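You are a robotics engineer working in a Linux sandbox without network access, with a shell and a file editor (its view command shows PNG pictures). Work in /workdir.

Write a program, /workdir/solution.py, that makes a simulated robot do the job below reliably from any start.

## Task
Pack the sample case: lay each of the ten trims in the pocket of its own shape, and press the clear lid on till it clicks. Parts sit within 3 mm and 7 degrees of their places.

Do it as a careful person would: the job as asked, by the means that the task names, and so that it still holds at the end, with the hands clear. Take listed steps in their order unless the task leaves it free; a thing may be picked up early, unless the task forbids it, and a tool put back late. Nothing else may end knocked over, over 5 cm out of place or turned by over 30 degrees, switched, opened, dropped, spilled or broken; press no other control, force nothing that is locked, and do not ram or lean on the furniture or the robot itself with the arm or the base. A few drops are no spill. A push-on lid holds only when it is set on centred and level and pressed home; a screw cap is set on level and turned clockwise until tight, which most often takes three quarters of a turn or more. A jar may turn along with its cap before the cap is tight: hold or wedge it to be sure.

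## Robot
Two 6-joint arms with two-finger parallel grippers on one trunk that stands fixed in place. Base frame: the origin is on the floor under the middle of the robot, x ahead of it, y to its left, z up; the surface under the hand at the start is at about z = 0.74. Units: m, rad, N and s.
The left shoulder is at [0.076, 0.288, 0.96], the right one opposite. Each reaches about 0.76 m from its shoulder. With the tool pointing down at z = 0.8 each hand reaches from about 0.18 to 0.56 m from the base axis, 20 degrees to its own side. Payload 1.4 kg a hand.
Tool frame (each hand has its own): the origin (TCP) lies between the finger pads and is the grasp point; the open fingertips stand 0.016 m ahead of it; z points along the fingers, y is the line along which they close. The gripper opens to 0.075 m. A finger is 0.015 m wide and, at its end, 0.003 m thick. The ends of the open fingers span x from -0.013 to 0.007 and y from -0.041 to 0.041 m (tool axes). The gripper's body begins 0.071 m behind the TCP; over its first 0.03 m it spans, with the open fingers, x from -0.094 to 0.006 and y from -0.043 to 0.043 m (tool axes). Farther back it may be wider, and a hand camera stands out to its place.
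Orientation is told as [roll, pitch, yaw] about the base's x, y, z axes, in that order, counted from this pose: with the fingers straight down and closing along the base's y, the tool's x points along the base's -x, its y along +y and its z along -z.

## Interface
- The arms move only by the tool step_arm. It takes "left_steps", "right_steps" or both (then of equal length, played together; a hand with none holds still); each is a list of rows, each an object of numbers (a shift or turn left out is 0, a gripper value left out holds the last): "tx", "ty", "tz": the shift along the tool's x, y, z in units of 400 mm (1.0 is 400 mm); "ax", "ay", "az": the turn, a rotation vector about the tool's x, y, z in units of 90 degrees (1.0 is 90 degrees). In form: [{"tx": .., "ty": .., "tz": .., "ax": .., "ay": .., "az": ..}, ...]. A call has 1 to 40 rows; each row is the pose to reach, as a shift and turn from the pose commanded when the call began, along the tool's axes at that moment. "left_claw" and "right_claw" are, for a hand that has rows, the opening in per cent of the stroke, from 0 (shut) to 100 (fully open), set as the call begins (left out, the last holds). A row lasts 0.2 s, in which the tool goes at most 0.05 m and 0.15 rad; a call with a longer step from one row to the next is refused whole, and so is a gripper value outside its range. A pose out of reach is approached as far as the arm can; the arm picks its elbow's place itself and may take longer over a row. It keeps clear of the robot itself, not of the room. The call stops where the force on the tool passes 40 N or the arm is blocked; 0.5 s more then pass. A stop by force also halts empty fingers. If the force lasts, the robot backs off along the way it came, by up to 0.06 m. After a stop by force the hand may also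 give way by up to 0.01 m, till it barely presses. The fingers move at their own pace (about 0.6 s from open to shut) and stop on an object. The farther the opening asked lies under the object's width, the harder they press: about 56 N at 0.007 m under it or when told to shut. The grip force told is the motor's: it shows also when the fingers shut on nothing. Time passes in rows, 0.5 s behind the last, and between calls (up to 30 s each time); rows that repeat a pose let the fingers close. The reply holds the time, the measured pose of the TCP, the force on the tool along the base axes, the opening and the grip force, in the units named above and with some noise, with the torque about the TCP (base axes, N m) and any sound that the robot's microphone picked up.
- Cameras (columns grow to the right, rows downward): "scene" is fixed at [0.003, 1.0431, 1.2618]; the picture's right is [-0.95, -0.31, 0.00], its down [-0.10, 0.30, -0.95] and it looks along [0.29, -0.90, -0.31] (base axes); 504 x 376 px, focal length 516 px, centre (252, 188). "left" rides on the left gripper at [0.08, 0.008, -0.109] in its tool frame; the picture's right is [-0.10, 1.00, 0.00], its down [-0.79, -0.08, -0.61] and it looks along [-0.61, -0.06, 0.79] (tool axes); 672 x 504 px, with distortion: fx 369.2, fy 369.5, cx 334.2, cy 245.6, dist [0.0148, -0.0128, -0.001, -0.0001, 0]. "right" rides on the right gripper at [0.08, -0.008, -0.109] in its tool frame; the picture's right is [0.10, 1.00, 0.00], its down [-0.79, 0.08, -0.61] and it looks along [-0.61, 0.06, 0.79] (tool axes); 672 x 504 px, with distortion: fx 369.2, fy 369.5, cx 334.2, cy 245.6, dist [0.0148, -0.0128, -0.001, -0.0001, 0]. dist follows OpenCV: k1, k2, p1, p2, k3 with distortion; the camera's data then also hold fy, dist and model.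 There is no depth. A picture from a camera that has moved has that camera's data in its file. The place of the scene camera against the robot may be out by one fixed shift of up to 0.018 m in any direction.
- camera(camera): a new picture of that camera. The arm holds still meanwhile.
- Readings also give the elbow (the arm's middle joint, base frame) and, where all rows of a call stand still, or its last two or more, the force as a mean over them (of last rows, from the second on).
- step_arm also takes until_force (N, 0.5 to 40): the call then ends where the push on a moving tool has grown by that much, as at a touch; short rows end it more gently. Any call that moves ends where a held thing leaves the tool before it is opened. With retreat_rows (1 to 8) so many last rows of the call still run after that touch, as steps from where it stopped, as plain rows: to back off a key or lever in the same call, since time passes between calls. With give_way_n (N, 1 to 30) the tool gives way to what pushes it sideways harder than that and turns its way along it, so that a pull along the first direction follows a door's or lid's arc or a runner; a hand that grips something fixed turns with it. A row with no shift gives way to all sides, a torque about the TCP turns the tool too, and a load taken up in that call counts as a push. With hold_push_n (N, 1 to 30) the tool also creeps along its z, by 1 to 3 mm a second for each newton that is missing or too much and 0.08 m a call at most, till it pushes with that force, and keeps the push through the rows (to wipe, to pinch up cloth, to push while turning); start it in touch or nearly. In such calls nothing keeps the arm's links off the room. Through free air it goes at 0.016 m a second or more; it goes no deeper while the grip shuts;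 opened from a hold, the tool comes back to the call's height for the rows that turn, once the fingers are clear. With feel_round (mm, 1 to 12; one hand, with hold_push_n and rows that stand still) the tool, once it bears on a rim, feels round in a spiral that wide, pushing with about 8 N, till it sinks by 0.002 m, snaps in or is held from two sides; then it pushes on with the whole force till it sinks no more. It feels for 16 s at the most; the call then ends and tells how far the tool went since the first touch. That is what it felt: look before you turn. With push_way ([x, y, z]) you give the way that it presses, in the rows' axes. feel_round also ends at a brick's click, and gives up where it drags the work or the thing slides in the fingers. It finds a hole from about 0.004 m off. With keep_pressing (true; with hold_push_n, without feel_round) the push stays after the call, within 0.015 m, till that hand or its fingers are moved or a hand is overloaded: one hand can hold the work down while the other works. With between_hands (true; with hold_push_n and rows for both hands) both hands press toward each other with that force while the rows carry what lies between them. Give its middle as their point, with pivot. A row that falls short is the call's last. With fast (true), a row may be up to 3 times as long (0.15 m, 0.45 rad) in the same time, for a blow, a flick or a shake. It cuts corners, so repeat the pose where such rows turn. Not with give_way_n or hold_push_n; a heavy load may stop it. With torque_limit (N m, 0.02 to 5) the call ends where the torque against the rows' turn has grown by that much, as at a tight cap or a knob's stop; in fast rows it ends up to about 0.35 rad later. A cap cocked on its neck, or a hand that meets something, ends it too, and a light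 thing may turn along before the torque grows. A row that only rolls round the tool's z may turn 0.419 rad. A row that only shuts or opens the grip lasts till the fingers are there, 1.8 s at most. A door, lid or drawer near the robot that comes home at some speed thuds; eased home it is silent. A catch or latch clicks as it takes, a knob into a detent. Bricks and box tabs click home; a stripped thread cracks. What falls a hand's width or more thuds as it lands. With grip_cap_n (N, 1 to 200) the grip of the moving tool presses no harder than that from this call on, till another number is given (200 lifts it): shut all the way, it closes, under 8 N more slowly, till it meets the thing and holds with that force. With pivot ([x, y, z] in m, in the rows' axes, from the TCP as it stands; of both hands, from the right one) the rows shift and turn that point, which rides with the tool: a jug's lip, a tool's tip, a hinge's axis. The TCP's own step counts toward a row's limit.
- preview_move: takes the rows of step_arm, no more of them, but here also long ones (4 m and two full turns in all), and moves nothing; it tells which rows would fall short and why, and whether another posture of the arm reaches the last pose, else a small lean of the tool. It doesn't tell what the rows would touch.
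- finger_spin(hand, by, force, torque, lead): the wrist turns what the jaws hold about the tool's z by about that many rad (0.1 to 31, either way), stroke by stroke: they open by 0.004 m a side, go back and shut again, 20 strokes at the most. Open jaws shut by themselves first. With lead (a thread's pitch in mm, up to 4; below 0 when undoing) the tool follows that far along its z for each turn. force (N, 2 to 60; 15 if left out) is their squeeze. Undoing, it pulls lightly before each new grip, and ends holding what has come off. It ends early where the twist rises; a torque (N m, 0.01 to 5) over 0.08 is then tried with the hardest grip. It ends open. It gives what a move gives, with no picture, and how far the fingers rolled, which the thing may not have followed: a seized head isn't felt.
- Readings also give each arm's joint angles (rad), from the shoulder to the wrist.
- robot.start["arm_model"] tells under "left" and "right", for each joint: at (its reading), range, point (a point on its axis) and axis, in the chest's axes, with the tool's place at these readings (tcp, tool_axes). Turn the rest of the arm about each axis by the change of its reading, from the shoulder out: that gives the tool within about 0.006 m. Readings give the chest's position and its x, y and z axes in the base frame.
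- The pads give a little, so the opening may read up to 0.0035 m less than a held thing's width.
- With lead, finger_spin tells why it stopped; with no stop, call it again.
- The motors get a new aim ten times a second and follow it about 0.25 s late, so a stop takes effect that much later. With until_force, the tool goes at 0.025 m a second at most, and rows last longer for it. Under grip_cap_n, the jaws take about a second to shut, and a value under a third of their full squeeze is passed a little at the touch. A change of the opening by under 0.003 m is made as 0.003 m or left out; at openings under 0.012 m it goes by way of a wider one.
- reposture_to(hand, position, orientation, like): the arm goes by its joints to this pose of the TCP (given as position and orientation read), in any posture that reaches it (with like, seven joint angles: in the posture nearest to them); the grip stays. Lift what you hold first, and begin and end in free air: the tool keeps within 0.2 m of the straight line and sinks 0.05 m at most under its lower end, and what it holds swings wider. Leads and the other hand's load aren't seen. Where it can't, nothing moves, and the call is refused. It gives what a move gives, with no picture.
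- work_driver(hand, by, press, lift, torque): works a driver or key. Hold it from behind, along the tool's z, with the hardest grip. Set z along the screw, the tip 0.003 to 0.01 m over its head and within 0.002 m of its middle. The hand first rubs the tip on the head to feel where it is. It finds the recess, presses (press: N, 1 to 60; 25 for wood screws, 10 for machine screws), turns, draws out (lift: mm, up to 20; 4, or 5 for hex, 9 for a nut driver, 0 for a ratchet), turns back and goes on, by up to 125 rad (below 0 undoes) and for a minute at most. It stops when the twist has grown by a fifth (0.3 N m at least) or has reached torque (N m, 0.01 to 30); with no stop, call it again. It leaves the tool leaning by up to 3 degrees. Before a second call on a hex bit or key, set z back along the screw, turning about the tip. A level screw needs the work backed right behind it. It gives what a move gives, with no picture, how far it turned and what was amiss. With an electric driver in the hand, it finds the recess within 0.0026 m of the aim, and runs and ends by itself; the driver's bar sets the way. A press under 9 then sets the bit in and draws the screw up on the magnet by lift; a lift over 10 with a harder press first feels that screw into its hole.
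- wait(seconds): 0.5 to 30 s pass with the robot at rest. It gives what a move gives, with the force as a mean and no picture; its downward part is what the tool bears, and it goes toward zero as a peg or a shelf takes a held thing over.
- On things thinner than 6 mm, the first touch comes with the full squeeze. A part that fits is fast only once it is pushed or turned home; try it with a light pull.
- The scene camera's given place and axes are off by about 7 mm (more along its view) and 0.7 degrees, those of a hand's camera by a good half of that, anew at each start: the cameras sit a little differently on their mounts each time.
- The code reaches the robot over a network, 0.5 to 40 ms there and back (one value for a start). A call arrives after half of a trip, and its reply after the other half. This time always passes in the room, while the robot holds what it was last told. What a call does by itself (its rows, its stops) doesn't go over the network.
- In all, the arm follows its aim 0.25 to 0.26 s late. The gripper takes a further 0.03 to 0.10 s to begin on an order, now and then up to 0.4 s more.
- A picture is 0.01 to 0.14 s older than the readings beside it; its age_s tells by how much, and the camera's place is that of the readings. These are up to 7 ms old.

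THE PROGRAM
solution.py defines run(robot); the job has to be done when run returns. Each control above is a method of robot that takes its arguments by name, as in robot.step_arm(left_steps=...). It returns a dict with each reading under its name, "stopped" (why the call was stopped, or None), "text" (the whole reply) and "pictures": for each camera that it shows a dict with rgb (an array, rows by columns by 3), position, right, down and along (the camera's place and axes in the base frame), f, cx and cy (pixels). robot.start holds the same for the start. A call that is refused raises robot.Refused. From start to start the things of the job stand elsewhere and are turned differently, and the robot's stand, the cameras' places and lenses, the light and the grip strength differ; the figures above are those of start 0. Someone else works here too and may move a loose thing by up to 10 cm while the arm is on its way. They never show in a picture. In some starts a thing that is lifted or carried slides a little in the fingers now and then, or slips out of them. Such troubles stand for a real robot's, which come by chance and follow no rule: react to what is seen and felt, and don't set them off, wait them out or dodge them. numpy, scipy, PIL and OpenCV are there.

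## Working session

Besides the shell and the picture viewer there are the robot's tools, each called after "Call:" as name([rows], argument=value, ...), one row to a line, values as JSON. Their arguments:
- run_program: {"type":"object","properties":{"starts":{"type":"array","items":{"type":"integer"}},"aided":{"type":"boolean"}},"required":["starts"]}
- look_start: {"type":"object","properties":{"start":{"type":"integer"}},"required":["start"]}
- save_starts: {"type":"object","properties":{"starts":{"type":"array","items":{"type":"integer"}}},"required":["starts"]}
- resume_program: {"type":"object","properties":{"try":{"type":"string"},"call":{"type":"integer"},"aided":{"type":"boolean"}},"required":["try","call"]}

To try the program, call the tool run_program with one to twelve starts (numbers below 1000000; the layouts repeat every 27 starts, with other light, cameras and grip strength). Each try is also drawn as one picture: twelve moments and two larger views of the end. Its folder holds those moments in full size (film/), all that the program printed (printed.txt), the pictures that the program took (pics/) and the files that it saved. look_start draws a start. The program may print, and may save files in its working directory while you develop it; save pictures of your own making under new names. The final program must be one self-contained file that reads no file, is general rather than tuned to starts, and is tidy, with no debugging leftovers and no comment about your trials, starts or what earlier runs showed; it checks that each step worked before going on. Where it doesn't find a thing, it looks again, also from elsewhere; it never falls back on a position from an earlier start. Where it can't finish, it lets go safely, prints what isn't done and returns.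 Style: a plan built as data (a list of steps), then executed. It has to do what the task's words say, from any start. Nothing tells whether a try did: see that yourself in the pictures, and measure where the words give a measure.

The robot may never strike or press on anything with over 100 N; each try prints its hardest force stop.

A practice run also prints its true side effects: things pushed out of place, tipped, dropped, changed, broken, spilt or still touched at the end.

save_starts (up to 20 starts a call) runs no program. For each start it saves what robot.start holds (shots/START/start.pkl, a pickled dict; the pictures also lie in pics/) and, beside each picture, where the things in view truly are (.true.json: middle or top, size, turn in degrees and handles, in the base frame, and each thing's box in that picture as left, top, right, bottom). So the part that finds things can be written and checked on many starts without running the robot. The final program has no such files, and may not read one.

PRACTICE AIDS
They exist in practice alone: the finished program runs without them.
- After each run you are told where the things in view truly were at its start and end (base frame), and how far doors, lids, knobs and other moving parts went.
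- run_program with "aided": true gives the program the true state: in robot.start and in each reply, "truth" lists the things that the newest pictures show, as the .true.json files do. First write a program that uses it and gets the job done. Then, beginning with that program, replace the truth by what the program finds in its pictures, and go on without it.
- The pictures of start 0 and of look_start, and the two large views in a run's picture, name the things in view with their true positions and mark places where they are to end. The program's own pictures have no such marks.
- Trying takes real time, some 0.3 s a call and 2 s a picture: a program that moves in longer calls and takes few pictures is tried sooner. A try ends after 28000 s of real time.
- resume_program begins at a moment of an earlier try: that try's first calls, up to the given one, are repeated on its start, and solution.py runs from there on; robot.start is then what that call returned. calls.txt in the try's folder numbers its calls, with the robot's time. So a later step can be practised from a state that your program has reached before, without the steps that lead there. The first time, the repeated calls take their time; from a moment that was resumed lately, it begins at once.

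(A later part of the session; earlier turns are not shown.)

```bash
cd /workdir && cat src/view.py src/models.py
```

```text
# ------------------------------------------------------------------ pictures


class View:
    """One picture of a hand camera. Poses named `seen` are in the camera's frame."""

    def __init__(self, picture):
        self.rgb = np.asarray(picture["rgb"], np.float32)
        self.grey = self.rgb.mean(2)
        self.size = np.array(self.grey.shape[::-1])
        self.focal = np.array([picture["f"], picture.get("fy", picture["f"])])
        self.centre = np.array([picture["cx"], picture["cy"]])
        self.dist = np.array(picture.get("dist", np.zeros(5)), float)
        self.clear = np.ones(self.grey.shape, np.uint8)

    def project(self, P):
        xy = np.clip(P[..., :2] / np.maximum(P[..., 2:], 1e-3), -1.6, 1.6)
        x, y = xy[..., 0], xy[..., 1]
        k1, k2, p1, p2, k3 = self.dist
        r = x * x + y * y
        gain = 1 + r * (k1 + r * (k2 + r * k3))
        bent = np.stack([x * gain + 2 * p1 * x * y + p2 * (r + 2 * x * x),
                         y * gain + p1 * (r + 2 * y * y) + 2 * p2 * x * y], -1)
        return np.where(P[..., 2:] > 0.01, bent * self.focal + self.centre, -1000.0)

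    def rays(self, uv):
        K = np.array([[self.focal[0], 0, self.centre[0]], [0, self.focal[1], self.centre[1]], [0, 0, 1]])
        xy = cv2.undistortPoints(np.asarray(uv, float).reshape(-1, 1, 2), K, self.dist)[:, 0]
        return np.c_[xy, np.ones(len(xy))]

    def onto(self, uv, seen, height=0.0):
        """Where the rays of these pixels meet the plane z = height of a frame."""
        eye = inv(seen)
        d = self.rays(uv) @ eye[:3, :3].T
        return eye[:3, 3] + d * ((height - eye[2, 3]) / np.minimum(d[:, 2], -1e-3))[:, None]

    def fill(self, mask, P, value, grow=0):
        """Paints a polygon, given in the camera's frame, into a mask."""
        if np.all(P[:, 2] > 0.011):
            polygon = [np.round(self.project(P) * 16).astype(np.int32)]
            cv2.fillPoly(mask, polygon, value, shift=4)
            if grow:
                cv2.polylines(mask, polygon, True, value, 2 * grow, shift=4)

    def fill_hull(self, mask, P, value, grow=0):
        P = P[P[:, 2] > 0.011]
        if len(P) > 2:
            order = cv2.convexHull(self.project(P).astype(np.float32), returnPoints=False)[:, 0]
            self.fill(mask, P[order], value, grow)


def sample(image, uv, how=cv2.INTER_LINEAR):
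    uv = np.asarray(uv, np.float32)
    shape = uv.shape[:-1]
    count = int(np.prod(shape))
    if count == 0:
        return np.zeros(shape + image.shape[2:], image.dtype)
    padded = np.zeros((-(-count // 1024) * 1024, 2), np.float32)
    padded[:count] = uv.reshape(-1, 2)
    out = cv2.remap(image, padded.reshape(-1, 1024, 2), None, how)
    return out.reshape((-1,) + image.shape[2:])[:count].reshape(shape + image.shape[2:])


def spaced(line, step, closed=True):
    """Evenly spaced points along a polyline, and its direction at each."""
    line = np.asarray(line, float)
    if closed:
        line = np.r_[line, line[:1]]
    run = np.r_[0, np.cumsum(np.linalg.norm(np.diff(line, axis=0), axis=1))]
    n = max(2, int(run[-1] / step))
    at = (np.arange(n) + 0.5) * run[-1] / n

    def along(s):
        return np.stack([np.interp(s, run, column) for column in line.T], 1)

    way = along(at + step / 4) - along(at - step / 4)
    return along(at), way / np.linalg.norm(way, axis=1, keepdims=True)


def level_edges(outline, z, step, flip=False):
    """Edge samples (point, direction) of an outline in mm at height z. Seen from
    above, the side to the right of the direction is the outside unless flipped."""
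    points, way = spaced(outline[::-1] if flip else outline, step)
    return np.c_[points / 1000, np.full(len(points), z), way, np.zeros(len(points))]


def edge_frames(view, seen, edges):
    """Pixel, unit normal (to the right of the direction) and camera point of each sample."""
    P = apply(seen, edges[:, :3])
    uv = view.project(P)
    way = view.project(P + 1e-4 * edges[:, 3:6] @ seen[:3, :3].T) - uv
    way /= np.linalg.norm(way, axis=1, keepdims=True) + 1e-12
    return uv, np.c_[-way[:, 1], way[:, 0]], P


def find_edges(image, clear, uv, normal, reach, signed):
    """Offset along the normal to the best edge, its strength, and whether it could be looked for.
    A signed edge must grow brighter along the normal."""
    steps = np.arange(-reach - 1, reach + 1.01, 0.5)
    line = uv[:, None] + steps[:, None] * normal[:, None]
    aside = np.c_[normal[:, 1], -normal[:, 0]][:, None] * 0.7
    profile = sum(sample(image, line + k * aside, cv2.INTER_CUBIC) for k in (-1, 0, 1)) / 3
    visible = sample(clear, line[:, [0, len(steps) // 2, -1]], cv2.INTER_NEAREST).min(1) > 0
    slope = profile[:, 2:] - profile[:, :-2]
    if not signed:
        slope = np.sqrt((slope ** 2).mean(2))
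    left, mid, right = slope[:, :-2], slope[:, 1:-1], slope[:, 2:]
    merit = np.where((mid >= left) & (mid > right), mid * np.exp(-0.5 * (steps[2:-2] / reach) ** 2), 0)
    rows, best = np.arange(len(uv)), merit.argmax(1)
    a, b, c = left[rows, best], mid[rows, best], right[rows, best]
    offset = steps[best + 2] + 0.25 * np.clip((a - c) / np.minimum(a - 2 * b + c, -1e-6), -1, 1)
    return offset, np.where(merit[rows, best] > 0, b, 0.0), visible


@dataclass
class Fit:
    seen: np.ndarray
    share: float = 0.0      # of the visible samples, those that lie on an edge
    count: int = 0          # samples that lie on an edge
    cover: float = 0.0      # of all samples, those that are visible
    spread: np.ndarray = field(default_factory=lambda: np.eye(6))


def fit_edges(view, seen, edges_at, reaches, sigma, prior=None, signed=False, clear=None, faint=5.0):
    """Moves a model onto the picture's edges. `sigma` holds it to the prior pose, in the model's own axes."""
    image = view.grey if signed else view.rgb
    clear = view.clear if clear is None else clear
    prior = seen if prior is None else prior
    hold = np.diag(1 / np.square(sigma))
    fit = Fit(seen)
    for reach in reaches:
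        edges = edges_at(seen)
        uv, normal, P = edge_frames(view, seen, edges)
        offset, strength, visible = find_edges(image, clear, uv, normal, reach, signed)
        found = visible & (strength > faint)
        if found.sum() < 8:
            return Fit(seen)
        nf = normal * view.focal / P[:, 2:]
        pull = np.c_[nf, -(nf * P[:, :2]).sum(1) / P[:, 2]] @ seen[:3, :3]
        J = np.c_[pull, np.cross(edges[:, :3], pull)]
        trust = found * np.minimum(1, strength / (3 * faint))
        away, step, scale = untwist(inv(prior) @ seen), np.zeros(6), 0.3 * reach
        for soft in (3, 1.5, 1, 1):
            weight = trust / (1 + ((offset - J @ step) / (soft * scale)) ** 2) ** 2 / (1.6 * scale) ** 2
            information = J.T @ (J * weight[:, None]) + hold
            step = np.linalg.solve(information, J.T @ (weight * offset) - hold @ away)
        seen = seen @ twist(step)
        on_edge = found & (np.abs(offset - J @ step) < 0.6)
        fit = Fit(seen, on_edge.sum() / visible.sum(), int(on_edge.sum()), visible.mean(), np.linalg.inv(information))
    return fit

# -------------------------------------------------------------------- models

TABLE = 0.74
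INSERT_TOP, POCKET_DEPTH, PRINT_DEPTH, POCKET_GAP = 0.021, 0.005, 0.0045, 1.7
INSERT, CASE_BASE = slot(0, 0, 249.7, 123.7, 0.5), slot(0, 0, 270, 144, 2)
FULL_OPEN, TIP_AHEAD = 0.075, 0.0155

# Cross-sections of a finger in mm: z, least x, greatest x, thickness.
FINGER = np.array([(15.5, -5, 6, 2.6), (1.4, -17.3, 6.1, 5.2), (-13, -31, 6.3, 7.9), (-62, -75, 6.5, 28.3)])
# The line that bounds a finger as its camera sees it: x, thickness, z.
FINGER_LINE = np.array([(6.44, 27.61, -60.43), (6.26, 7.89, -13.02), (6.01, 2.59, 15.84), (5.31, 0, 15.33),
                        (-5.09, 0, 15.23), (-17.3, 0, 1.44), (-31.06, 0.94, -13.51), (-55.7, 2.58, -41.33)])


def grid(centre, half, cell):
    """Points of a level grid round a centre, indexed [row, column] = [y, x]."""
    xs, ys = (np.arange(-round(h / cell), round(h / cell) + 1) * cell for h in np.broadcast_to(half, 2))
    return np.stack(np.broadcast_arrays(xs, ys[:, None], 0.0), -1) + centre


def box(low, high):
    return np.array(list(itertools.product(*zip(low, high)))) / 1000


def finger_section(row, width, sign):
    z, x0, x1, thick = row
    return box((x0, 0, z), (x1, thick, z))[::2] * (1, sign, 1) + (0, sign * width / 2, 0)


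def finger_edges(width):
    points, way = spaced(FINGER_LINE, 1.0, closed=False)
    edges = np.c_[points / 1000 + (0, width / 2, 0), way]
    return np.r_[edges, edges * (1, -1, 1, -1, 1, -1)]


def hide_hand(view, eye, width):
    """Marks the pixels that the hand covers; `eye` is the camera in the tool's frame."""
    for sign in (-1, 1):
        for a, b in zip(FINGER, FINGER[1:]):
            corners = np.r_[finger_section(a, width, sign), finger_section(b, width, sign)]
            view.fill_hull(view.clear, apply(inv(eye), corners), 0, 2)
    view.fill_hull(view.clear, apply(inv(eye), box((-94, -95, -100), (8, 95, -61))), 0, 2)


class Stencil:
    """A flat shape as a raster, for asking which points lie in it."""
    PER_MM = 5

    def __init__(self, outlines, holes=()):
        self.half = np.abs(np.vstack(outlines)).max(0) + 10
        self.image = np.zeros(np.ceil(2 * self.half[::-1] * self.PER_MM).astype(int), np.uint8)
        for polygons, value in ((outlines, 1), (holes, 0)):
            for polygon in polygons:
                cv2.fillPoly(self.image, [np.round((polygon + self.half) * self.PER_MM * 16).astype(np.int32)],
                             value, shift=4)
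        self.inward = (cv2.distanceTransform(self.image, cv2.DIST_L2, 5)
                       - cv2.distanceTransform(1 - self.image, cv2.DIST_L2, 5)) / self.PER_MM

    def depth(self, P):
        """How far, in mm, points given in m lie inside the shape."""
        uv = np.clip((P[..., :2] * 1000 + self.half) * self.PER_MM, 0, np.array(self.image.shape[::-1]) - 1)
        return sample(self.inward, uv, cv2.INTER_NEAREST)


def grown(outline, gap):
    points = (outline[:, None] + arc(0, 0, gap, 0, 345, 24)).reshape(-1, 2)
    return cv2.convexHull(points.astype(np.float32))[:, 0].astype(float)


def toward(eye, P, z):
    """Where the lines from the points to the eye cross the height z."""
    return P + (eye - P) * ((z - P[:, 2]) / (eye[2] - P[:, 2]))[:, None]


class CaseModel:
    """The case, with its origin in the middle of the insert's top."""

    def __init__(self):
        rims = [grown(trim.outline, POCKET_GAP) + trim.pocket for trim in TRIMS]
        holes = [hole + trim.pocket for trim in TRIMS for hole in trim.holes]
        self.pockets = Stencil(rims)
        self.bright = Stencil([INSERT], rims)
        self.spots = Stencil(holes)
        self.top = np.vstack([level_edges(INSERT, 0, 2.0, flip=True)] + [level_edges(rim, 0, 1.5) for rim in rims])
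        self.prints = np.vstack([level_edges(hole, -PRINT_DEPTH, 1.5, flip=True) for hole in holes])

    def edges(self, seen):
        open_to_view = self.pockets.depth(toward(inv(seen)[:3, 3], self.prints[:, :3], 0)) > 1.2
        return np.r_[self.top, self.prints[open_to_view]]

    def brightness(self, P):
        return (self.bright.depth(P) > 0) | (self.spots.depth(P) > 0)


CASE = CaseModel()


def box_surface(low, high, step):
    axes = [np.linspace(a, b, 2 + int((b - a) / step)) for a, b in zip(low, high)]
    points = np.array(list(itertools.product(*axes)))
    return points[np.any((points == low) | (points == high), 1)] / 1000


def finger_surface():
    levels = (15.5, 12, 8, 4, 0, -5, -11, -18, -26, -36, -48, -62)
    sections = [[np.interp(-z, -FINGER[:, 0], column) for column in FINGER.T] for z in levels]
    return np.array([(x, y, z) for z, x0, x1, thick in sections for y in (0, thick)
                     for x in np.linspace(x0, x1, 2 + int((x1 - x0) / (4 + 0.1 * (16 - z))))]) / 1000


FINGER_SURFACE = finger_surface()
HAND_SURFACE = np.vstack([box_surface((-94, -52, -100), (7, 52, -71), 18),       # body
                          box_surface((-80, -35, -200), (-8, 35, -100), 30),     # wrist
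                          box_surface((0, -20, -130), (72, 20, -108), 20),       # bracket
                          box_surface((77, -20, -130), (99, 20, -108), 12)])     # camera


def hand_surface(width):
    finger = FINGER_SURFACE + (0, width / 2, 0)
    return np.r_[finger, finger * (1, -1, 1), HAND_SURFACE]


class SlabModel:
    """A flat part with upright sides, with its origin in its underside."""

    def __init__(self, outline, holes, height):
        self.outline, self.height = outline, height
        self.stencil = Stencil([outline], holes)
        self.top, self.foot = (np.vstack([level_edges(line, z, 1.0) for line in [outline, *holes]])
                               for z in (height, 0.0))
        points = grid((0, 0, height), np.abs(outline).max(0) / 1000, 0.001).reshape(-1, 3)
        self.face = points[self.stencil.depth(points) > 0.9]
        rim = spaced(grown(outline, 0.1), 4.0)[0] / 1000
        self.surface = np.vstack([np.c_[rim, np.full(len(rim), z)] for z in (0.0, height)])

    def edges(self, seen):
        eye = inv(seen)[:3, 3]
        inside = [self.stencil.depth(toward(eye, self.foot[:, :3], self.height * part)) + 1.5 * part
                  for part in (0.25, 0.5, 0.75, 1.0)]
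        return np.r_[self.top, self.foot[np.max(inside, 0) < 0]]


for each in TRIMS:
    each.model = SlabModel(each.outline, each.holes, each.height)


class BoxModel:
    """A box with rounded edges, known by its outline against the background."""

    def __init__(self, low, high, radius, step):
        self.low, self.high = np.array(low) / 1000, np.array(high) / 1000
        self.radius, self.step = radius / 1000, step / 1000
        self.corners = box(np.add(low, radius), np.subtract(high, radius))
        self.surface = box_surface(low, high, 4 * step)

    def edges(self, seen):
        eye, P = inv(seen)[:3, 3], self.corners
        way = P.mean(0) - eye
        across = np.linalg.svd(way[None])[2][1:]
        across[1] = np.cross(way / np.linalg.norm(way), across[0])
        rays = P - eye
        plane = (rays @ across.T) / np.maximum(rays @ way, 1e-4)[:, None]
        order = cv2.convexHull(plane.astype(np.float32), clockwise=True, returnPoints=False)[:, 0]
        parts = []
        for a, b in zip(P[order], np.roll(P[order], -1, 0)):
            points, along = spaced([a, b], self.step, closed=False)
            out = np.cross(a - eye, b - a)
            parts.append(np.c_[points + self.radius * out / np.linalg.norm(out), along])
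        return np.vstack(parts)
```

```bash
cd /workdir && cat src/find.py src/arm.py src/calib.py
```

```text
# ------------------------------------------------------------------- finding


def rectified(view, seen, points, image):
    """The picture's values at points of a frame, and which of them it shows."""
    P = apply(seen, points)
    uv = view.project(P)
    shown = (sample(view.clear, uv, cv2.INTER_NEAREST) > 0) & (np.hypot(P[..., 0], P[..., 1]) < 1.3 * P[..., 2])
    return sample(image, uv), shown


def local_contrast(image, shown, fine, coarse):
    shown = shown.astype(np.float32)

    def mean(size):
        return cv2.GaussianBlur(image * shown, (0, 0), size) / (cv2.GaussianBlur(shown, (0, 0), size) + 1e-3)

    return (mean(fine) - mean(coarse)) * shown


def fit_fingers(views, mount, width):
    """The camera's true place on the hand, from the fingers' outline in a set of pictures."""
    view = copy.copy(views[0])
    view.grey = np.mean([v.grey for v in views], 0)
    view.clear = np.ones_like(view.clear)
    edges = finger_edges(width)
    fit = fit_edges(view, inv(mount), lambda _: edges, (24, 16, 10, 6, 3, 2, 1.5, 1.5),
                    (0.005,) * 3 + (0.008,) * 3, signed=True, faint=2.0)
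    return inv(fit.seen), fit


def fit_case(view, seen, reaches=(8, 5, 3, 2, 1.5), clear=None):
    return fit_edges(view, seen, CASE.edges, reaches, (0.03,) * 3 + (0.08,) * 3, signed=True, clear=clear, faint=4.0)


def search_case(view, camera, centre, half, yaws, cell=0.003):
    """Best fit of the case among the places where its pattern of pockets matches the picture."""
    image = np.log(cv2.GaussianBlur(view.grey, (0, 0), 1) + 10)
    tile = grid((0, 0, 0), (0.145, 0.145), cell)
    matches = []
    for rise in (-0.02, 0.0, 0.02):
        points = grid((*centre, TABLE + INSERT_TOP + rise), np.add(half, 0.145), cell)
        contrast = np.clip(local_contrast(*rectified(view, inv(camera), points, image), 0.7, 3), -0.25, 0.25)
        for yaw in yaws:
            local = tile @ rz(yaw)
            within = (np.abs(local[..., 0]) < 0.13) & (np.abs(local[..., 1]) < 0.067)
            pattern = local_contrast(CASE.brightness(local).astype(np.float32), within, 0.8, 3)
            _, score, _, (u, v) = cv2.minMaxLoc(cv2.matchTemplate(contrast, pattern, cv2.TM_CCORR))
            matches.append((score, flat(*points[v + len(tile) // 2, u + len(tile) // 2], yaw)))
    matches.sort(key=lambda match: -match[0])
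    return max((fit_case(view, inv(camera) @ place, (10, 8, 5, 3, 2, 1.5)) for _, place in matches[:4]),
               key=lambda fit: fit.count)

# ---------------------------------------------------------------------- arms

# How far friction leaves each joint behind its command, and its link behind its motor.
BAND = np.array([0.0085, 0.024, 0.020, 0.019, 0.014, 0.016])
PLAY = np.array([0.0035, 0.0017, 0.0, 0.001, 0.002, 0.0015])
# An arm's errors: six joint offsets, the sag of three joints per N m, and its base's shift and tilt.
ERROR_MEAN = np.r_[np.zeros(6), 0.001, 0.001, 0.009, np.zeros(5)]
ERROR_SIGMA = np.r_[0.01, 0.02, 0.02, 0.06, 0.04, 0.04, 0.0005, 0.0012, 0.003, 0.015, 0.01, 0.004, 0.01, 0.01]
ROW_SHIFT, ROW_TURN, MOST_ROWS = 0.035, 0.12, 40


class Halted(Exception):
    """A move was stopped before its end."""


def loads(side, q):
    """Torque of the arm's own weight about each joint."""
    tool, points, axes = chain(side, q)
    centres = np.array([*(points[1:4] + points[2:5]) / 2, points[4], apply(tool, (-0.04, 0, -0.1))])
    masses = np.triu(np.ones((6, 5)), -1) * (1.2, 1.0, 0.45, 0.4, 0.8)
    arms = masses @ centres - masses.sum(1, keepdims=True) * points
    return 9.81 * (arms[:, 0] * axes[:, 1] - arms[:, 1] * axes[:, 0])


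def jacobian(side, q):
    tool, points, axes = chain(side, q)
    return np.c_[np.cross(axes, tool[:3, 3] - points), axes].T


@dataclass
class Posture:
    """What the motors tell of an arm."""
    side: str
    joints: np.ndarray
    lag: np.ndarray
    tool: np.ndarray


def joint_error(side, q, errors):
    return errors[:6] + np.r_[0, errors[6:9], 0, 0] * loads(side, q)


def base_error(side, errors):
    base = shift(BASE_X, BASE_Y * SIDE[side], SHOULDER_Z)
    return base @ twist(np.r_[errors[9:], 0]) @ inv(base)


def true_tool(posture, errors):
    side, q = posture.side, posture.joints
    links = q + joint_error(side, q, errors) - PLAY * np.tanh(posture.lag / 0.005)
    return base_error(side, errors) @ forward(side, links) @ inv(forward(side, q)) @ posture.tool


def error_slopes(posture, tool):
    """How the tool's true shift and turn change with each of the arm's errors."""
    side, q = posture.side, posture.joints
    J = jacobian(side, q)
    lever = tool[:3, 3] - (BASE_X, BASE_Y * SIDE[side], SHOULDER_Z)
    tilts = np.c_[np.cross(np.eye(3)[:2], lever), np.eye(3)[:2]].T
    return np.c_[J, (J * loads(side, q))[:, 1:4], np.eye(6)[:, :3], tilts]


class Arm:
    def __init__(self, robot, side):
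        self.robot, self.side = robot, side
        self.reply = robot.start
        self.aim = read_pose(robot.start, side)
        self.aimed_joints = self.joints
        self.mount = inv(self.aim) @ camera_pose(robot.start["pictures"][side])
        self.eye = self.mount
        self.errors = ERROR_MEAN.copy()

    @property
    def joints(self):
        q = joints_from_reading(self.side, self.reply[self.side + "_joint angles"])
        miss = self.reply[self.side + "_position"] - forward(self.side, q)[:3, 3]
        J = jacobian(self.side, q)[:3]
        return q + J.T @ np.linalg.solve(J @ J.T + 0.01 * np.eye(3), miss)

    @property
    def width(self):
        return self.reply[self.side + "_width"]

    @property
    def posture(self):
        q = self.joints
        return Posture(self.side, q, self.aimed_joints - q, forward(self.side, q))

    @property
    def tool(self):
        return true_tool(self.posture, self.errors)

    def tool_at(self, q):
        return base_error(self.side, self.errors) @ forward(self.side, q + joint_error(self.side, q, self.errors))

    def solve(self, tool, margin=0.06):
        """The joint readings that put the tool at this true pose, or None."""
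        links = inverse(self.side, inv(base_error(self.side, self.errors)) @ tool, -1)
        if links is None:
            return None
        q = links - joint_error(self.side, links - self.errors[:6], self.errors)
        within = np.all(q > JOINT_LOW + margin) and np.all(q < JOINT_HIGH - margin)
        return q if within and q[2] + FORE_ANGLE > LEAST_BEND else None

    def play(self, path, opening=None, **options):
        """Commands the joint postures of a path, one a row, with more rows where a step is too long."""
        postures, q = [], self.aimed_joints
        for goal in path:
            reach = np.linalg.norm(jacobian(self.side, (q + goal) / 2).reshape(2, 3, 6) @ (goal - q), axis=1)
            rows = max(1, math.ceil(max(reach[0] / ROW_SHIFT, reach[1] / ROW_TURN, np.abs(goal - q).max() / 0.2)))
            postures += [q + (goal - q) * (i + 1) / rows for i in range(rows)]
            q = goal
        if opening is not None:
            options[self.side + "_claw"] = float(np.clip(100 * opening / FULL_OPEN, 0, 100))
        for first in range(0, len(postures), MOST_ROWS):
            self.send(postures[first:first + MOST_ROWS], options)

    def send(self, postures, options):
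        units = np.repeat((0.4, math.pi / 2), 3)
        steps = [untwist(inv(self.aim) @ forward(self.side, q)) / units for q in postures]
        rows = [dict(zip(("tx", "ty", "tz", "ax", "ay", "az"), step.tolist())) for step in steps]
        self.reply = self.robot.step_arm(**{self.side + "_steps": rows}, **options)
        self.aimed_joints = postures[-1]
        self.aim = forward(self.side, postures[-1])
        if self.reply["stopped"]:
            self.aimed_joints = self.joints
            self.aim = read_pose(self.reply, self.side)
            raise Halted(self.reply["stopped"])

    def look(self):
        picture = self.robot.camera(camera=self.side)["pictures"][self.side]
        view = View(picture)
        view.posture, view.width = self.posture, self.width
        view.posture.tool = camera_pose(picture) @ inv(self.mount)
        hide_hand(view, self.eye, self.width)
        return view

    def camera(self, view):
        return true_tool(view.posture, self.errors) @ self.eye


class Calibration:
    """Finds the arms' errors, and the case's place, from pictures of the case and of things on the table."""
    NOISE = np.repeat((0.0007, 0.003), 3)

    def __init__(self, arms):
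        self.arms = arms
        self.sightings = []     # posture, the case in the tool's frame, index of the case's place
        self.heights = []       # posture, a point in the tool's frame, its true height, sigma
        self.places = []        # x, y and yaw of the case; a new one each time that it has been moved

    @property
    def case(self):
        x, y, yaw = self.places[-1]
        return flat(x, y, TABLE + INSERT_TOP, yaw)

    def add_case(self, view, seen):
        arm = self.arms[view.posture.side]
        found = arm.camera(view) @ seen
        if self.places:
            errors, places, before = [a.errors for a in self.arms.values()], list(self.places), self.solve()
            self.sightings.append((view.posture, arm.eye @ seen, len(self.places) - 1))
            if self.solve() < before + 60:
                return
            self.sightings.pop()
            self.places = places
            for a, kept in zip(self.arms.values(), errors):
                a.errors = kept
        self.places.append(np.array([found[0, 3], found[1, 3], yaw_of(found)]))
        self.sightings.append((view.posture, arm.eye @ seen, len(self.places) - 1))
        self.solve()

    def add_height(self, view, point, height, sigma):
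        self.heights.append((view.posture, apply(self.arms[view.posture.side].eye, point), height, sigma))
        self.solve()

    def solve(self):
        """Least squares over everything seen so far; gives the misfit that is left."""
        n = len(ERROR_MEAN)
        columns = {side: slice(i * n, (i + 1) * n) for i, side in enumerate(self.arms)}
        size = 2 * n + 3 * len(self.places)
        for _ in range(6):
            rows, misses = [], []

            def note(miss, sigma, *blocks):
                row = np.zeros((len(miss), size))
                for where, block in blocks:
                    row[:, where] = block
                rows.append(row / np.reshape(sigma, (-1, 1)))
                misses.append(miss / sigma)

            for side, arm in self.arms.items():
                note(ERROR_MEAN - arm.errors, ERROR_SIGMA, (columns[side], np.eye(n)))
            for posture, held, index in self.sightings:
                x, y, yaw = self.places[index]
                tool = true_tool(posture, self.arms[posture.side].errors)
                told = flat(x, y, TABLE + INSERT_TOP, yaw) @ inv(held)
                by_place = np.c_[np.eye(6)[:, :2], (y - told[1, 3], told[0, 3] - x, 0, 0, 0, 1)]
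                note(np.r_[told[:3, 3] - tool[:3, 3], rotvec(told[:3, :3] @ tool[:3, :3].T)], self.NOISE,
                     (columns[posture.side], error_slopes(posture, tool)),
                     (slice(2 * n + 3 * index, 2 * n + 3 * index + 3), -by_place))
            for posture, point, height, sigma in self.heights:
                at = true_tool(posture, self.arms[posture.side].errors) @ shift(*point)
                slopes = error_slopes(posture, at @ shift(*-point))
                lever = at[:3, :3] @ point
                note(np.array([height - at[2, 3]]), sigma,
                     (columns[posture.side], slopes[2] + np.cross(slopes[3:].T, lever)[:, 2]))
            A, b = np.vstack(rows), np.concatenate(misses)
            step = np.linalg.solve(A.T @ A + 1e-3 * np.eye(size), A.T @ b)
            for side, arm in self.arms.items():
                arm.errors = arm.errors + step[columns[side]]
            self.places = [place + change for place, change in zip(self.places, step[2 * n:].reshape(-1, 3))]
            if np.abs(step).max() < 1e-3:
                break
        return float(np.sum((b - A @ step) ** 2))
```

```bash
cd /workdir && cat /tmp/p1.py; echo ------; cat /tmp/p2.py; echo ------; cat dev/common.py dev/rec.py dev/build.sh dev/surv.py; echo -----; cat dev/t3.py
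```

```text
def raised(side, q, rise):
    _, points, _ = chain(side, q)
    turn = rise / np.hypot(*(points[3] - points[1])[:2])
    return np.clip(q + turn * np.array([0, -1, 0, 1, 0, 0]), JOINT_LOW + 0.03, JOINT_HIGH - 0.03)

def lowest(arm, q): return apply(arm.tool_at(q), hand_surface(.075))[:, 2].min() - TABLE

def travel(arm, q, hold=2):
    a = arm.aimed_joints
    path = [a + (q - a) * s for s in np.linspace(0, 1, 5)[1:-1]]
    path = [raised(arm.side, p, max(0, .13 - lowest(arm, p))) for p in path]
    arm.play(path + [q] * (1 + hold))

def viewpoint(target, azimuth, lean, distance):
    R = tool_pose(0, 0, 0, azimuth, lean)
    ray = R[:3, :3] @ (-math.sin(0.4), 0, math.cos(0.4))
    return shift(*(np.array(target) - ray * distance - R[:3, :3] @ (0.08, 0, -0.109))) @ R

def spread_views(arm, target, count, dists=(0.25, 0.32), low=0.11):
    radial = math.atan2(target[1] - BASE_Y * SIDE[arm.side], target[0] - BASE_X)
    options = []
    for turn, lean, distance in itertools.product((-1.7, -1.1, -0.5, 0, 0.5, 1.1, 1.7), (-0.15, 0.15, 0.45), dists):
        tool = viewpoint(target, radial + turn, lean, distance)
        q = arm.solve(tool, 0.15)
        P = apply(tool, hand_surface(.075))
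        if q is not None and lowest(arm, q) > low and P[:, 0].min() > 0.12 and np.hypot(P[:, 0] - BASE_X, abs(P[:, 1]) - BASE_Y).min() > .13 and (P[:,1]*SIDE[arm.side]).min() > -.22:
            options.append(q)
    chosen = [arm.joints]
    for _ in range(min(count, len(options))):
        chosen.append(max(options, key=lambda q: min(np.linalg.norm((q - c) * (2, 2, 2, 1, 1.5, 0.7)) for c in chosen)))
    return sorted(chosen[1:], key=lambda q: q[5])

SURVEY = [(0.24, 0.40, 0.0, 0.0), (0.36, 0.38, 0.0, 0.05), (0.47, 0.36, 0.0, 0.2), (0.46, 0.28, 0.1, 0.45), (0.50, 0.10, 0.0, 0.45),
          (0.44, 0.10, 0.0, 0.15), (0.32, 0.10, 0.0, 0.0), (0.22, 0.08, 0.0, 0.0)]

def run(robot):
    arms = {s: Arm(robot, s) for s in SIDE}; cal = Calibration(arms)
    def park(arm): travel(arm, inverse(arm.side, tool_pose(0.25, 0.47 * SIDE[arm.side], 0.94, 0.7 * SIDE[arm.side], 0.1)), 0)
    park(arms['right'])
    for side, arm in arms.items():
        s = SIDE[side]; views = []
        for x, y, yaw, lean in SURVEY:
            travel(arm, inverse(side, tool_pose(x, y * s, 0.92, yaw * s, lean))); views.append(arm.look())
        arm.eye, f = fit_fingers(views, arm.mount, arm.width)
        for v in views:
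            v.clear[:] = 1; hide_hand(v, arm.eye, v.width)
            f = search_case(v, arm.camera(v), (0.38, 0.04), (0.22, 0.3), np.radians(np.arange(0, 360, 6)))
            if f.share > .75 and f.count > 450: cal.add_case(v, f.seen)

        for q in spread_views(arm, cal.case[:3, 3], 5):
            travel(arm, q); v = arm.look()
            f = search_case(v, arm.camera(v), cal.case[:2, 3], (0.05, 0.05), yaw_of(cal.case) + np.array([-.1, 0, .1]))
            if f.share > .75 and f.count > 450: cal.add_case(v, f.seen)
        dbg(len(cal.sightings), round(cal.solve()), len(cal.places), arm.errors[-2:])
        lid = [t for t in robot.start.get('truth', []) if t['name'] == 'sample case lid']
        if lid and lid[0]['centre'][0] < .56:
            for q in spread_views(arm, lid[0]['centre'], 3, (.2, .26), .06):
                travel(arm, q, 3); arm.look()
        park(arm)
------

def raised(side, q, rise):
    _, points, _ = chain(side, q)
    turn = rise / np.hypot(*(points[3] - points[1])[:2])
    return np.clip(q + turn * np.array([0, -1, 0, 1, 0, 0]), JOINT_LOW + 0.03, JOINT_HIGH - 0.03)

def lowest(arm, q): return apply(arm.tool_at(q), hand_surface(.075))[:, 2].min() - TABLE

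def travel(arm, q, hold=2):
    a = arm.aimed_joints
    path = [a + (q - a) * s for s in np.linspace(0, 1, 5)[1:-1]]
    path = [raised(arm.side, p, max(0, .13 - lowest(arm, p))) for p in path]
    arm.play(path + [q] * (1 + hold))

def viewpoint(target, azimuth, lean, distance):
    R = tool_pose(0, 0, 0, azimuth, lean)
    ray = R[:3, :3] @ (-math.sin(0.4), 0, math.cos(0.4))
    return shift(*(np.array(target) - ray * distance - R[:3, :3] @ (0.08, 0, -0.109))) @ R

def spread_views(arm, target, count, dists=(0.25, 0.32), low=0.11):
    radial = math.atan2(target[1] - BASE_Y * SIDE[arm.side], target[0] - BASE_X)
    options = []
    for turn, lean, distance in itertools.product((-1.7, -1.1, -0.5, 0, 0.5, 1.1, 1.7), (-0.15, 0.15, 0.45), dists):
        tool = viewpoint(target, radial + turn, lean, distance)
        q = arm.solve(tool, 0.15)
        P = apply(tool, hand_surface(.075))
        if q is not None and lowest(arm, q) > low and P[:, 0].min() > 0.12 and np.hypot(P[:, 0] - BASE_X, abs(P[:, 1]) - BASE_Y).min() > .13 and (P[:,1]*SIDE[arm.side]).min() > -.22:
            options.append(q)
    chosen = [arm.joints]
    for _ in range(min(count, len(options))):
        chosen.append(max(options, key=lambda q: min(np.linalg.norm((q - c) * (2, 2, 2, 1, 1.5, 0.7)) for c in chosen)))
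    return sorted(chosen[1:], key=lambda q: q[5])

SURVEY = [(0.24, 0.40, 0.0, 0.0), (0.36, 0.38, 0.0, 0.05), (0.47, 0.36, 0.0, 0.2), (0.46, 0.28, 0.1, 0.45), (0.50, 0.10, 0.0, 0.45),
          (0.44, 0.10, 0.0, 0.15), (0.32, 0.10, 0.0, 0.0), (0.22, 0.08, 0.0, 0.0)]

def run(robot):
    arms = {s: Arm(robot, s) for s in SIDE}; cal = Calibration(arms)
    def park(arm): travel(arm, inverse(arm.side, tool_pose(0.25, 0.47 * SIDE[arm.side], 0.94, 0.7 * SIDE[arm.side], 0.1)), 0)
    park(arms['right'])
    for side, arm in arms.items():
        s = SIDE[side]; views = []
        for x, y, yaw, lean in SURVEY:
            travel(arm, inverse(side, tool_pose(x, y * s, 0.92, yaw * s, lean))); views.append(arm.look())
        arm.eye, f = fit_fingers(views, arm.mount, arm.width)
        for v in views:
            v.clear[:] = 1; hide_hand(v, arm.eye, v.width)
            f = search_case(v, arm.camera(v), (0.38, 0.04), (0.22, 0.3), np.radians(np.arange(0, 360, 6)))
            if f.share > .75 and f.count > 450: cal.add_case(v, f.seen)

        for q in spread_views(arm, cal.case[:3, 3], 5):
            travel(arm, q); v = arm.look()
            f = search_case(v, arm.camera(v), cal.case[:2, 3], (0.05, 0.05), yaw_of(cal.case) + np.array([-.1, 0, .1]))
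            if f.share > .75 and f.count > 450: cal.add_case(v, f.seen)
        dbg(len(cal.sightings), round(cal.solve()), len(cal.places), arm.errors[-2:])
        e = arm.errors
        if abs(e[3]) > .045:
            c = cal.case; turn = math.atan2(c[1, 3] - .3 * s, c[0, 3] + .08 - .06)
            for bend in (1.1, .9, .75, .65, .55, .45, .35, .25, .15, .06):
                q3 = bend - FORE_ANGLE; q2 = math.pi / 2 - .2 - math.atan2(FORE * math.sin(bend), UPPER + FORE * math.cos(bend))
                travel(arm, np.array([turn, q2, q3, -.35 - q2 - q3, 0, 0]), 4); arm.look()
            q = arm.solve(tool_pose(.30, .21 * s, .80, 0, 0.1))
            if side == 'left':
                travel(arm, q); arm.play([q], opening=0)
                try: arm.play([arm.solve(tool_pose(.30, .21 * s, z, 0, 0.1)) for z in np.arange(.79, .72, -.01)], until_force=15)
                except Halted as h: dbg('halted', h, arm.tool[:3, 3], arm.reply['left_contact_force'], arm.reply['left_position'])
                dbg(robot.preview_move(left_steps=[{}, {'tx': -2.0}])['text'][:500])
                for k in range(2):
                    r = robot.step_arm(left_steps=[{}] * 3); dbg(r['left_position'], r['left_contact_force'])
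                arm.play([raised(side, arm.aimed_joints, .06)] * 3); dbg(arm.posture.lag)
                T = forward(side, raised(side, arm.aimed_joints, .03))
                r = robot.reposture_to(hand=side, position=T[:3, 3].tolist(), orientation=Rotation.from_matrix(T[:3, :3] @ DOWN).as_euler('xyz').tolist()); dbg(r['text'][:120], r['time'])
                arm.reply, arm.aim, arm.aimed_joints = r, T, inverse(side, T); dbg(arm.posture.lag)
                for d in (.06, -.06): arm.play([arm.aimed_joints + d * np.array([1, -1, -1, -1, 1, 1])] * 4); dbg(arm.posture.lag)
        park(arm)
------
import sys,pickle,json,glob,os
sys.path+=['/workdir/dev','/workdir/src']
from geom import *
from mont import mont
from plot import panel
np.set_printoptions(precision=3,suppress=True,linewidth=200)
def shots(run):
    L=pickle.load(open(f'/workdir/runs/{run}/log.pkl','rb'));out=[]
    for name,kw,r,meta in L:
        if name=='camera' and kw['camera']!='scene':
            h=kw['camera'];out.append((h,r['pictures'][h],r,meta))
    return out
def Kof(p): return np.array([[p['f'],0,p['cx']],[0,p['fy'],p['cy']],[0,0,1]])
def proj(p,Pc):
    x=Pc[...,0]/Pc[...,2];y=Pc[...,1]/Pc[...,2];k1,k2,p1,p2,k3=p['dist'];r=x*x+y*y;g=1+r*(k1+r*(k2+r*k3))
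    return np.stack([p['f']*(x*g+2*p1*x*y+p2*(r+2*x*x))+p['cx'],p['fy']*(y*g+p1*(r+2*y*y)+2*p2*x*y)+p['cy']],-1)
def ortho(p,Tco,z,xr,yr,res,img=None):
    X,Y=np.meshgrid(np.arange(xr[0]+res/2,xr[1],res),np.arange(yr[1]-res/2,yr[0],-res))
    Pc=apply(Tco,np.stack([X,Y,X*0+z],-1));ok=(Pc[...,2]>.02)&(np.hypot(Pc[...,0],Pc[...,1])<1.3*Pc[...,2])
    uv=proj(p,Pc).astype(np.float32);uv[~ok]=-99
    return cv2.remap(p['rgb'] if img is None else img,uv[...,0],uv[...,1],cv2.INTER_CUBIC),uv
def load(*mods):
    g=sys._getframe(1).f_globals
    for m in mods: exec(compile(open(f'/workdir/src/{m}.py').read(),f'/workdir/src/{m}.py','exec'),g)
def readlog(run):
    log,notes=pickle.load(open(f'/workdir/runs/{run}/log.pkl','rb'))
    files=[f for f in sorted(glob.glob(f'/workdir/runs/{run}/pics/*.png'),key=lambda f:int(os.path.basename(f).split('_')[0])) if not os.path.basename(f).startswith('000_')]
    cams=[r for n,kw,r in log if n=='camera']
    for r,f in zip(cams,files[len(files)-len(cams):]):
        for p in r['pictures'].values(): p['rgb']=cv2.imread(f)[...,::-1].copy();p['file']=f
    return log,notes
class Done(BaseException): pass
class Replay:
    replay=True
    class Refused(Exception): pass
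    def __init__(s,run,stop=None): s.log,s.notes=readlog(run);s.start=s.log[0][2];s.i=0;s.stop=stop or len(s.log)-1
    def __getattr__(s,name):
        def call(**kw):
            s.i+=1
            if s.i>s.stop: raise Done()
            assert s.log[s.i][0]==name,(s.i,name,s.log[s.i][0])
            return s.log[s.i][2]
        return call
def truth(log,upto=None):
    T={}
    for n,kw,r in log[:upto]:
        for t in r.get('truth',[]):T[t['name']]=t
    return T
def tpose(t,z=None): return flat(t['centre'][0],t['centre'][1],t['foot_top_z'][0] if z is None else z,np.radians(t['yaw']))
def loadsurv(n,g):
    V,T,A,case,arms=pickle.load(open(f'/workdir/out/surv_{n}.pkl','rb'));out=[]
    for d in V:
        v=g['View'].__new__(g['View']);v.__dict__.update(d);v.rgb=v.rgb.astype(np.float32);v.grey=v.rgb.mean(2);v.posture=g['Posture'](**v.posture);out.append(v)
    return out,T,A,case,arms


# ---- development only
import pickle, traceback
class Recorder:
    def __init__(s, robot):
        s._r = robot; s.Refused = robot.Refused; s.start = robot.start; s.log = [('start', {}, robot.start)]
    def __getattr__(s, name):
        def call(**kw):
            r = getattr(s._r, name)(**kw)
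            keep = dict(r)
            if name == 'camera':
                keep['pictures'] = {k: {a: b for a, b in p.items() if a != 'rgb'} for k, p in r['pictures'].items()}
            if 'time' in r: NOW[0] = r['time']
            s.log.append((name, kw, keep)); NOW[1] += 1; NOW[2] += name == 'camera'
            return r
        return call
NOW = [0, 0, 0]
NOTES = []
def dbg(*a):
    print('[%.0fs c%d p%d]' % tuple(NOW), *[np.round(x, 4).tolist() if isinstance(x, (np.ndarray, float)) else x for x in a])
def keep(kind, **k): NOTES.append((kind, NOW[1], NOW[2], copy.deepcopy(k)))
_run = run
def run(robot):
    rec = Recorder(robot)
    try: _run(rec)
    except Exception: traceback.print_exc()
    finally:
        if type(robot).__name__ != 'Replay': pickle.dump((rec.log, NOTES), open('log.pkl', 'wb'))
#!/bin/sh
cd /workdir/src
cat geom.py shapes.py view.py models.py find.py arm.py calib.py "$@" ../dev/rec.py > ../solution.py
python -m py_compile ../solution.py && echo built
from common import *
load('shapes','view','models','find','arm','calib')
def dbg(*a):pass
src=open('/tmp/p1.py').read().replace("cal = Calibration(arms)","cal = Calibration(arms); G.update(arms=arms,cal=cal)")
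exec(src);G={}
_look=Arm.look
def look(s):
    v=_look(s);G['views'].append(v);return v
Arm.look=look
def survey(name):
    r=Replay(name);G['views']=[];run(r);T=truth(r.log)
    for v in G['views']:
        v.camera=G['arms'][v.posture.side].camera(v);v.eye=G['arms'][v.posture.side].eye
    c=T['sample case'];A=G['cal'].case@inv(tpose(c,.761))
    return dict(G),T,A
if __name__=='__main__':
    for n in sys.argv[1:]:
        g,T,A=survey(n)
        V=[dict(v.__dict__,rgb=v.rgb.astype(np.uint8),grey=None,posture=v.posture.__dict__) for v in g['views']]
        pickle.dump((V,T,A,g['cal'].case,{h:(a.eye,a.errors) for h,a in g['arms'].items()}),open(f'out/surv_{n}.pkl','wb'))
-----
from common import *
load('shapes','view','models','find','arm','calib')
for n in (0,6,4,22,16,11,7,24):
    V,T,A,case,arms=loadsurv('010_start%d'%n,globals());st=readlog('010_start%d'%n)[0][0][2]
    for h in SIDE:
        e=arms[h][1];d=[];
        for v in V:
            if v.posture.side==h:
                d.append((inv(A)@true_tool(v.posture,e))[:3,3]-v.posture.tool[:3,3])
        q=joints_from_reading(h,st[h+'_joint angles']);P=Posture(h,q,np.zeros(6),forward(h,q))
        B=untwist(inv(shift(BASE_X,BASE_Y*SIDE[h],.96))@inv(A)@base_error(h,e)@shift(BASE_X,BASE_Y*SIDE[h],.96))
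        print(n,h[0],np.round(e[:6]*1e3),'base',np.round(B*1e3),'mean',np.round(np.mean(d,0)*1e3),'sd',np.round(np.std(d,0)*1e3),'start',np.round(((inv(A)@true_tool(P,e))[:3,3]-P.tool[:3,3])*1e3),round(q[0],2))
```

```bash
cd /workdir && cat runs/011_start0/printed.txt | head -20; cat runs/011_start4/printed.txt | head; ls runs/011_start0/pics | grep png | tr '\n' ' '; cat dev/mont.py; cat shots/0/pics/000_scene.true.json | head -c 1500
```

```text
[39s c27 p13] 8 20 1 [-0.0041, -0.0142]
Traceback (most recent call last):
  File "solution.py", line 934, in run
    try: _run(rec)
         ~~~~^^^^^
  File "solution.py", line 894, in run
    travel(arm, np.array([turn, q2, q3, -.35 - q2 - q3, 0, 0]), 4); arm.look()
    ~~~~~~^^^^^^^^^^^^^^^^^^^^^^^^^^^^^^^^^^^^^^^^^^^^^^^^^^^^^^^^
  File "solution.py", line 846, in travel
    arm.play(path + [q] * (1 + hold))
    ~~~~~~~~^^^^^^^^^^^^^^^^^^^^^^^^^
  File "solution.py", line 734, in play
    self.send(postures[first:first + MOST_ROWS], options)
    ~~~~~~~~~^^^^^^^^^^^^^^^^^^^^^^^^^^^^^^^^^^^^^^^^^^^^
  File "solution.py", line 746, in send
    raise Halted(self.reply["stopped"])
<run_path>.Halted: stopped in row 10 (left hand): the force on the tool passed its limit at 40 N (the readings are from after the stop); the commanded pose is now the measured one
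[37s c27 p13] 8 18 1 [0.0019, -0.0057]
[73s c54 p26] 15 38 1 [-0.0054, -0.0133]
000_left.png 000_right.png 000_scene.png 004_left.png 006_left.png 008_left.png 011_left.png 013_left.png 015_left.png 018_left.png 020_left.png 023_left.png 025_left.png 028_left.png 030_left.png 033_left.png 035_left.png 038_left.png 040_left.png 043_left.png 045_left.png 048_left.png 050_left.png 053_left.png import cv2,numpy as np,sys
def mont(files,out,cols=3,scale=1.0):
    ims=[cv2.imread(f) if isinstance(f,str) else f for f in files]
    ims=[cv2.resize(i,None,fx=scale,fy=scale,interpolation=cv2.INTER_AREA if scale<1 else cv2.INTER_CUBIC) for i in ims]
    H=max(i.shape[0] for i in ims);W=max(i.shape[1] for i in ims)
    ims=[cv2.copyMakeBorder(i,0,H-i.shape[0],0,W-i.shape[1],0) for i in ims]
    while len(ims)%cols: ims.append(ims[0]*0)
    cv2.imwrite(out,np.vstack([np.hstack(ims[i:i+cols]) for i in range(0,len(ims),cols)]))
if __name__=='__main__':
    mont(sys.argv[4:],sys.argv[1],int(sys.argv[2]),float(sys.argv[3]))
{"time_s": 0.0, "things": [{"name": "sample case", "centre": [0.33, -0.01, 0.75], "size": [0.27, 0.144, 0.021], "yaw": -90.0, "tilt": 0, "foot_top_z": [0.74, 0.761], "box": [213, 222, 306, 282]}, {"name": "strap buckle", "centre": [0.515, 0.177, 0.746], "size": [0.034, 0.048, 0.012], "yaw": 119.0, "tilt": 0, "foot_top_z": [0.74, 0.752], "box": [142, 267, 165, 280]}, {"name": "round ring", "centre": [0.385, -0.207, 0.745], "size": [0.034, 0.034, 0.01], "yaw": 162.0, "tilt": 0, "foot_top_z": [0.74, 0.75], "box": [259, 214, 272, 222]}, {"name": "wedge cord lock", "centre": [0.29, -0.184, 0.746], "size": [0.026, 0.036, 0.013], "yaw": 99.0, "tilt": 0, "foot_top_z": [0.74, 0.753], "box": [290, 220, 305, 228]}, {"name": "strap slider", "centre": [0.602, 0.2, 0.745], "size":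 [0.033, 0.024, 0.01], "yaw": -86.0, "tilt": 0, "foot_top_z": [0.74, 0.75], "box": [104, 267, 121, 279]}, {"name": "triangle ring", "centre": [0.314, -0.24, 0.745], "size": [0.034, 0.031, 0.01], "yaw": -133.0, "tilt": 0, "foot_top_z": [0.74, 0.75], "box": [290, 213, 301, 220]}, {"name": "oval cord lock", "centre": [0.587, 0.124, 0.746], "size": [0.032, 0.019, 0.013], "yaw": 111.0, "tilt": 0, "foot_top_z": [0.74, 0.753], "box": [132, 253, 141, 264]}, {"name": "strap hook", "centre": [0.495, -0.252, 0.745], "size": [0.032, 0.047, 0.01], "yaw": 153.0, "tilt": 0, "foot_top_z": [0.74, 0.75], "box": [224, 204, 240, 213]}, {"name": "half-round ring", "centre": [0.634, -0.012, 0.745], "size": [0.034, 0.028, 0.01], "yaw": 
```

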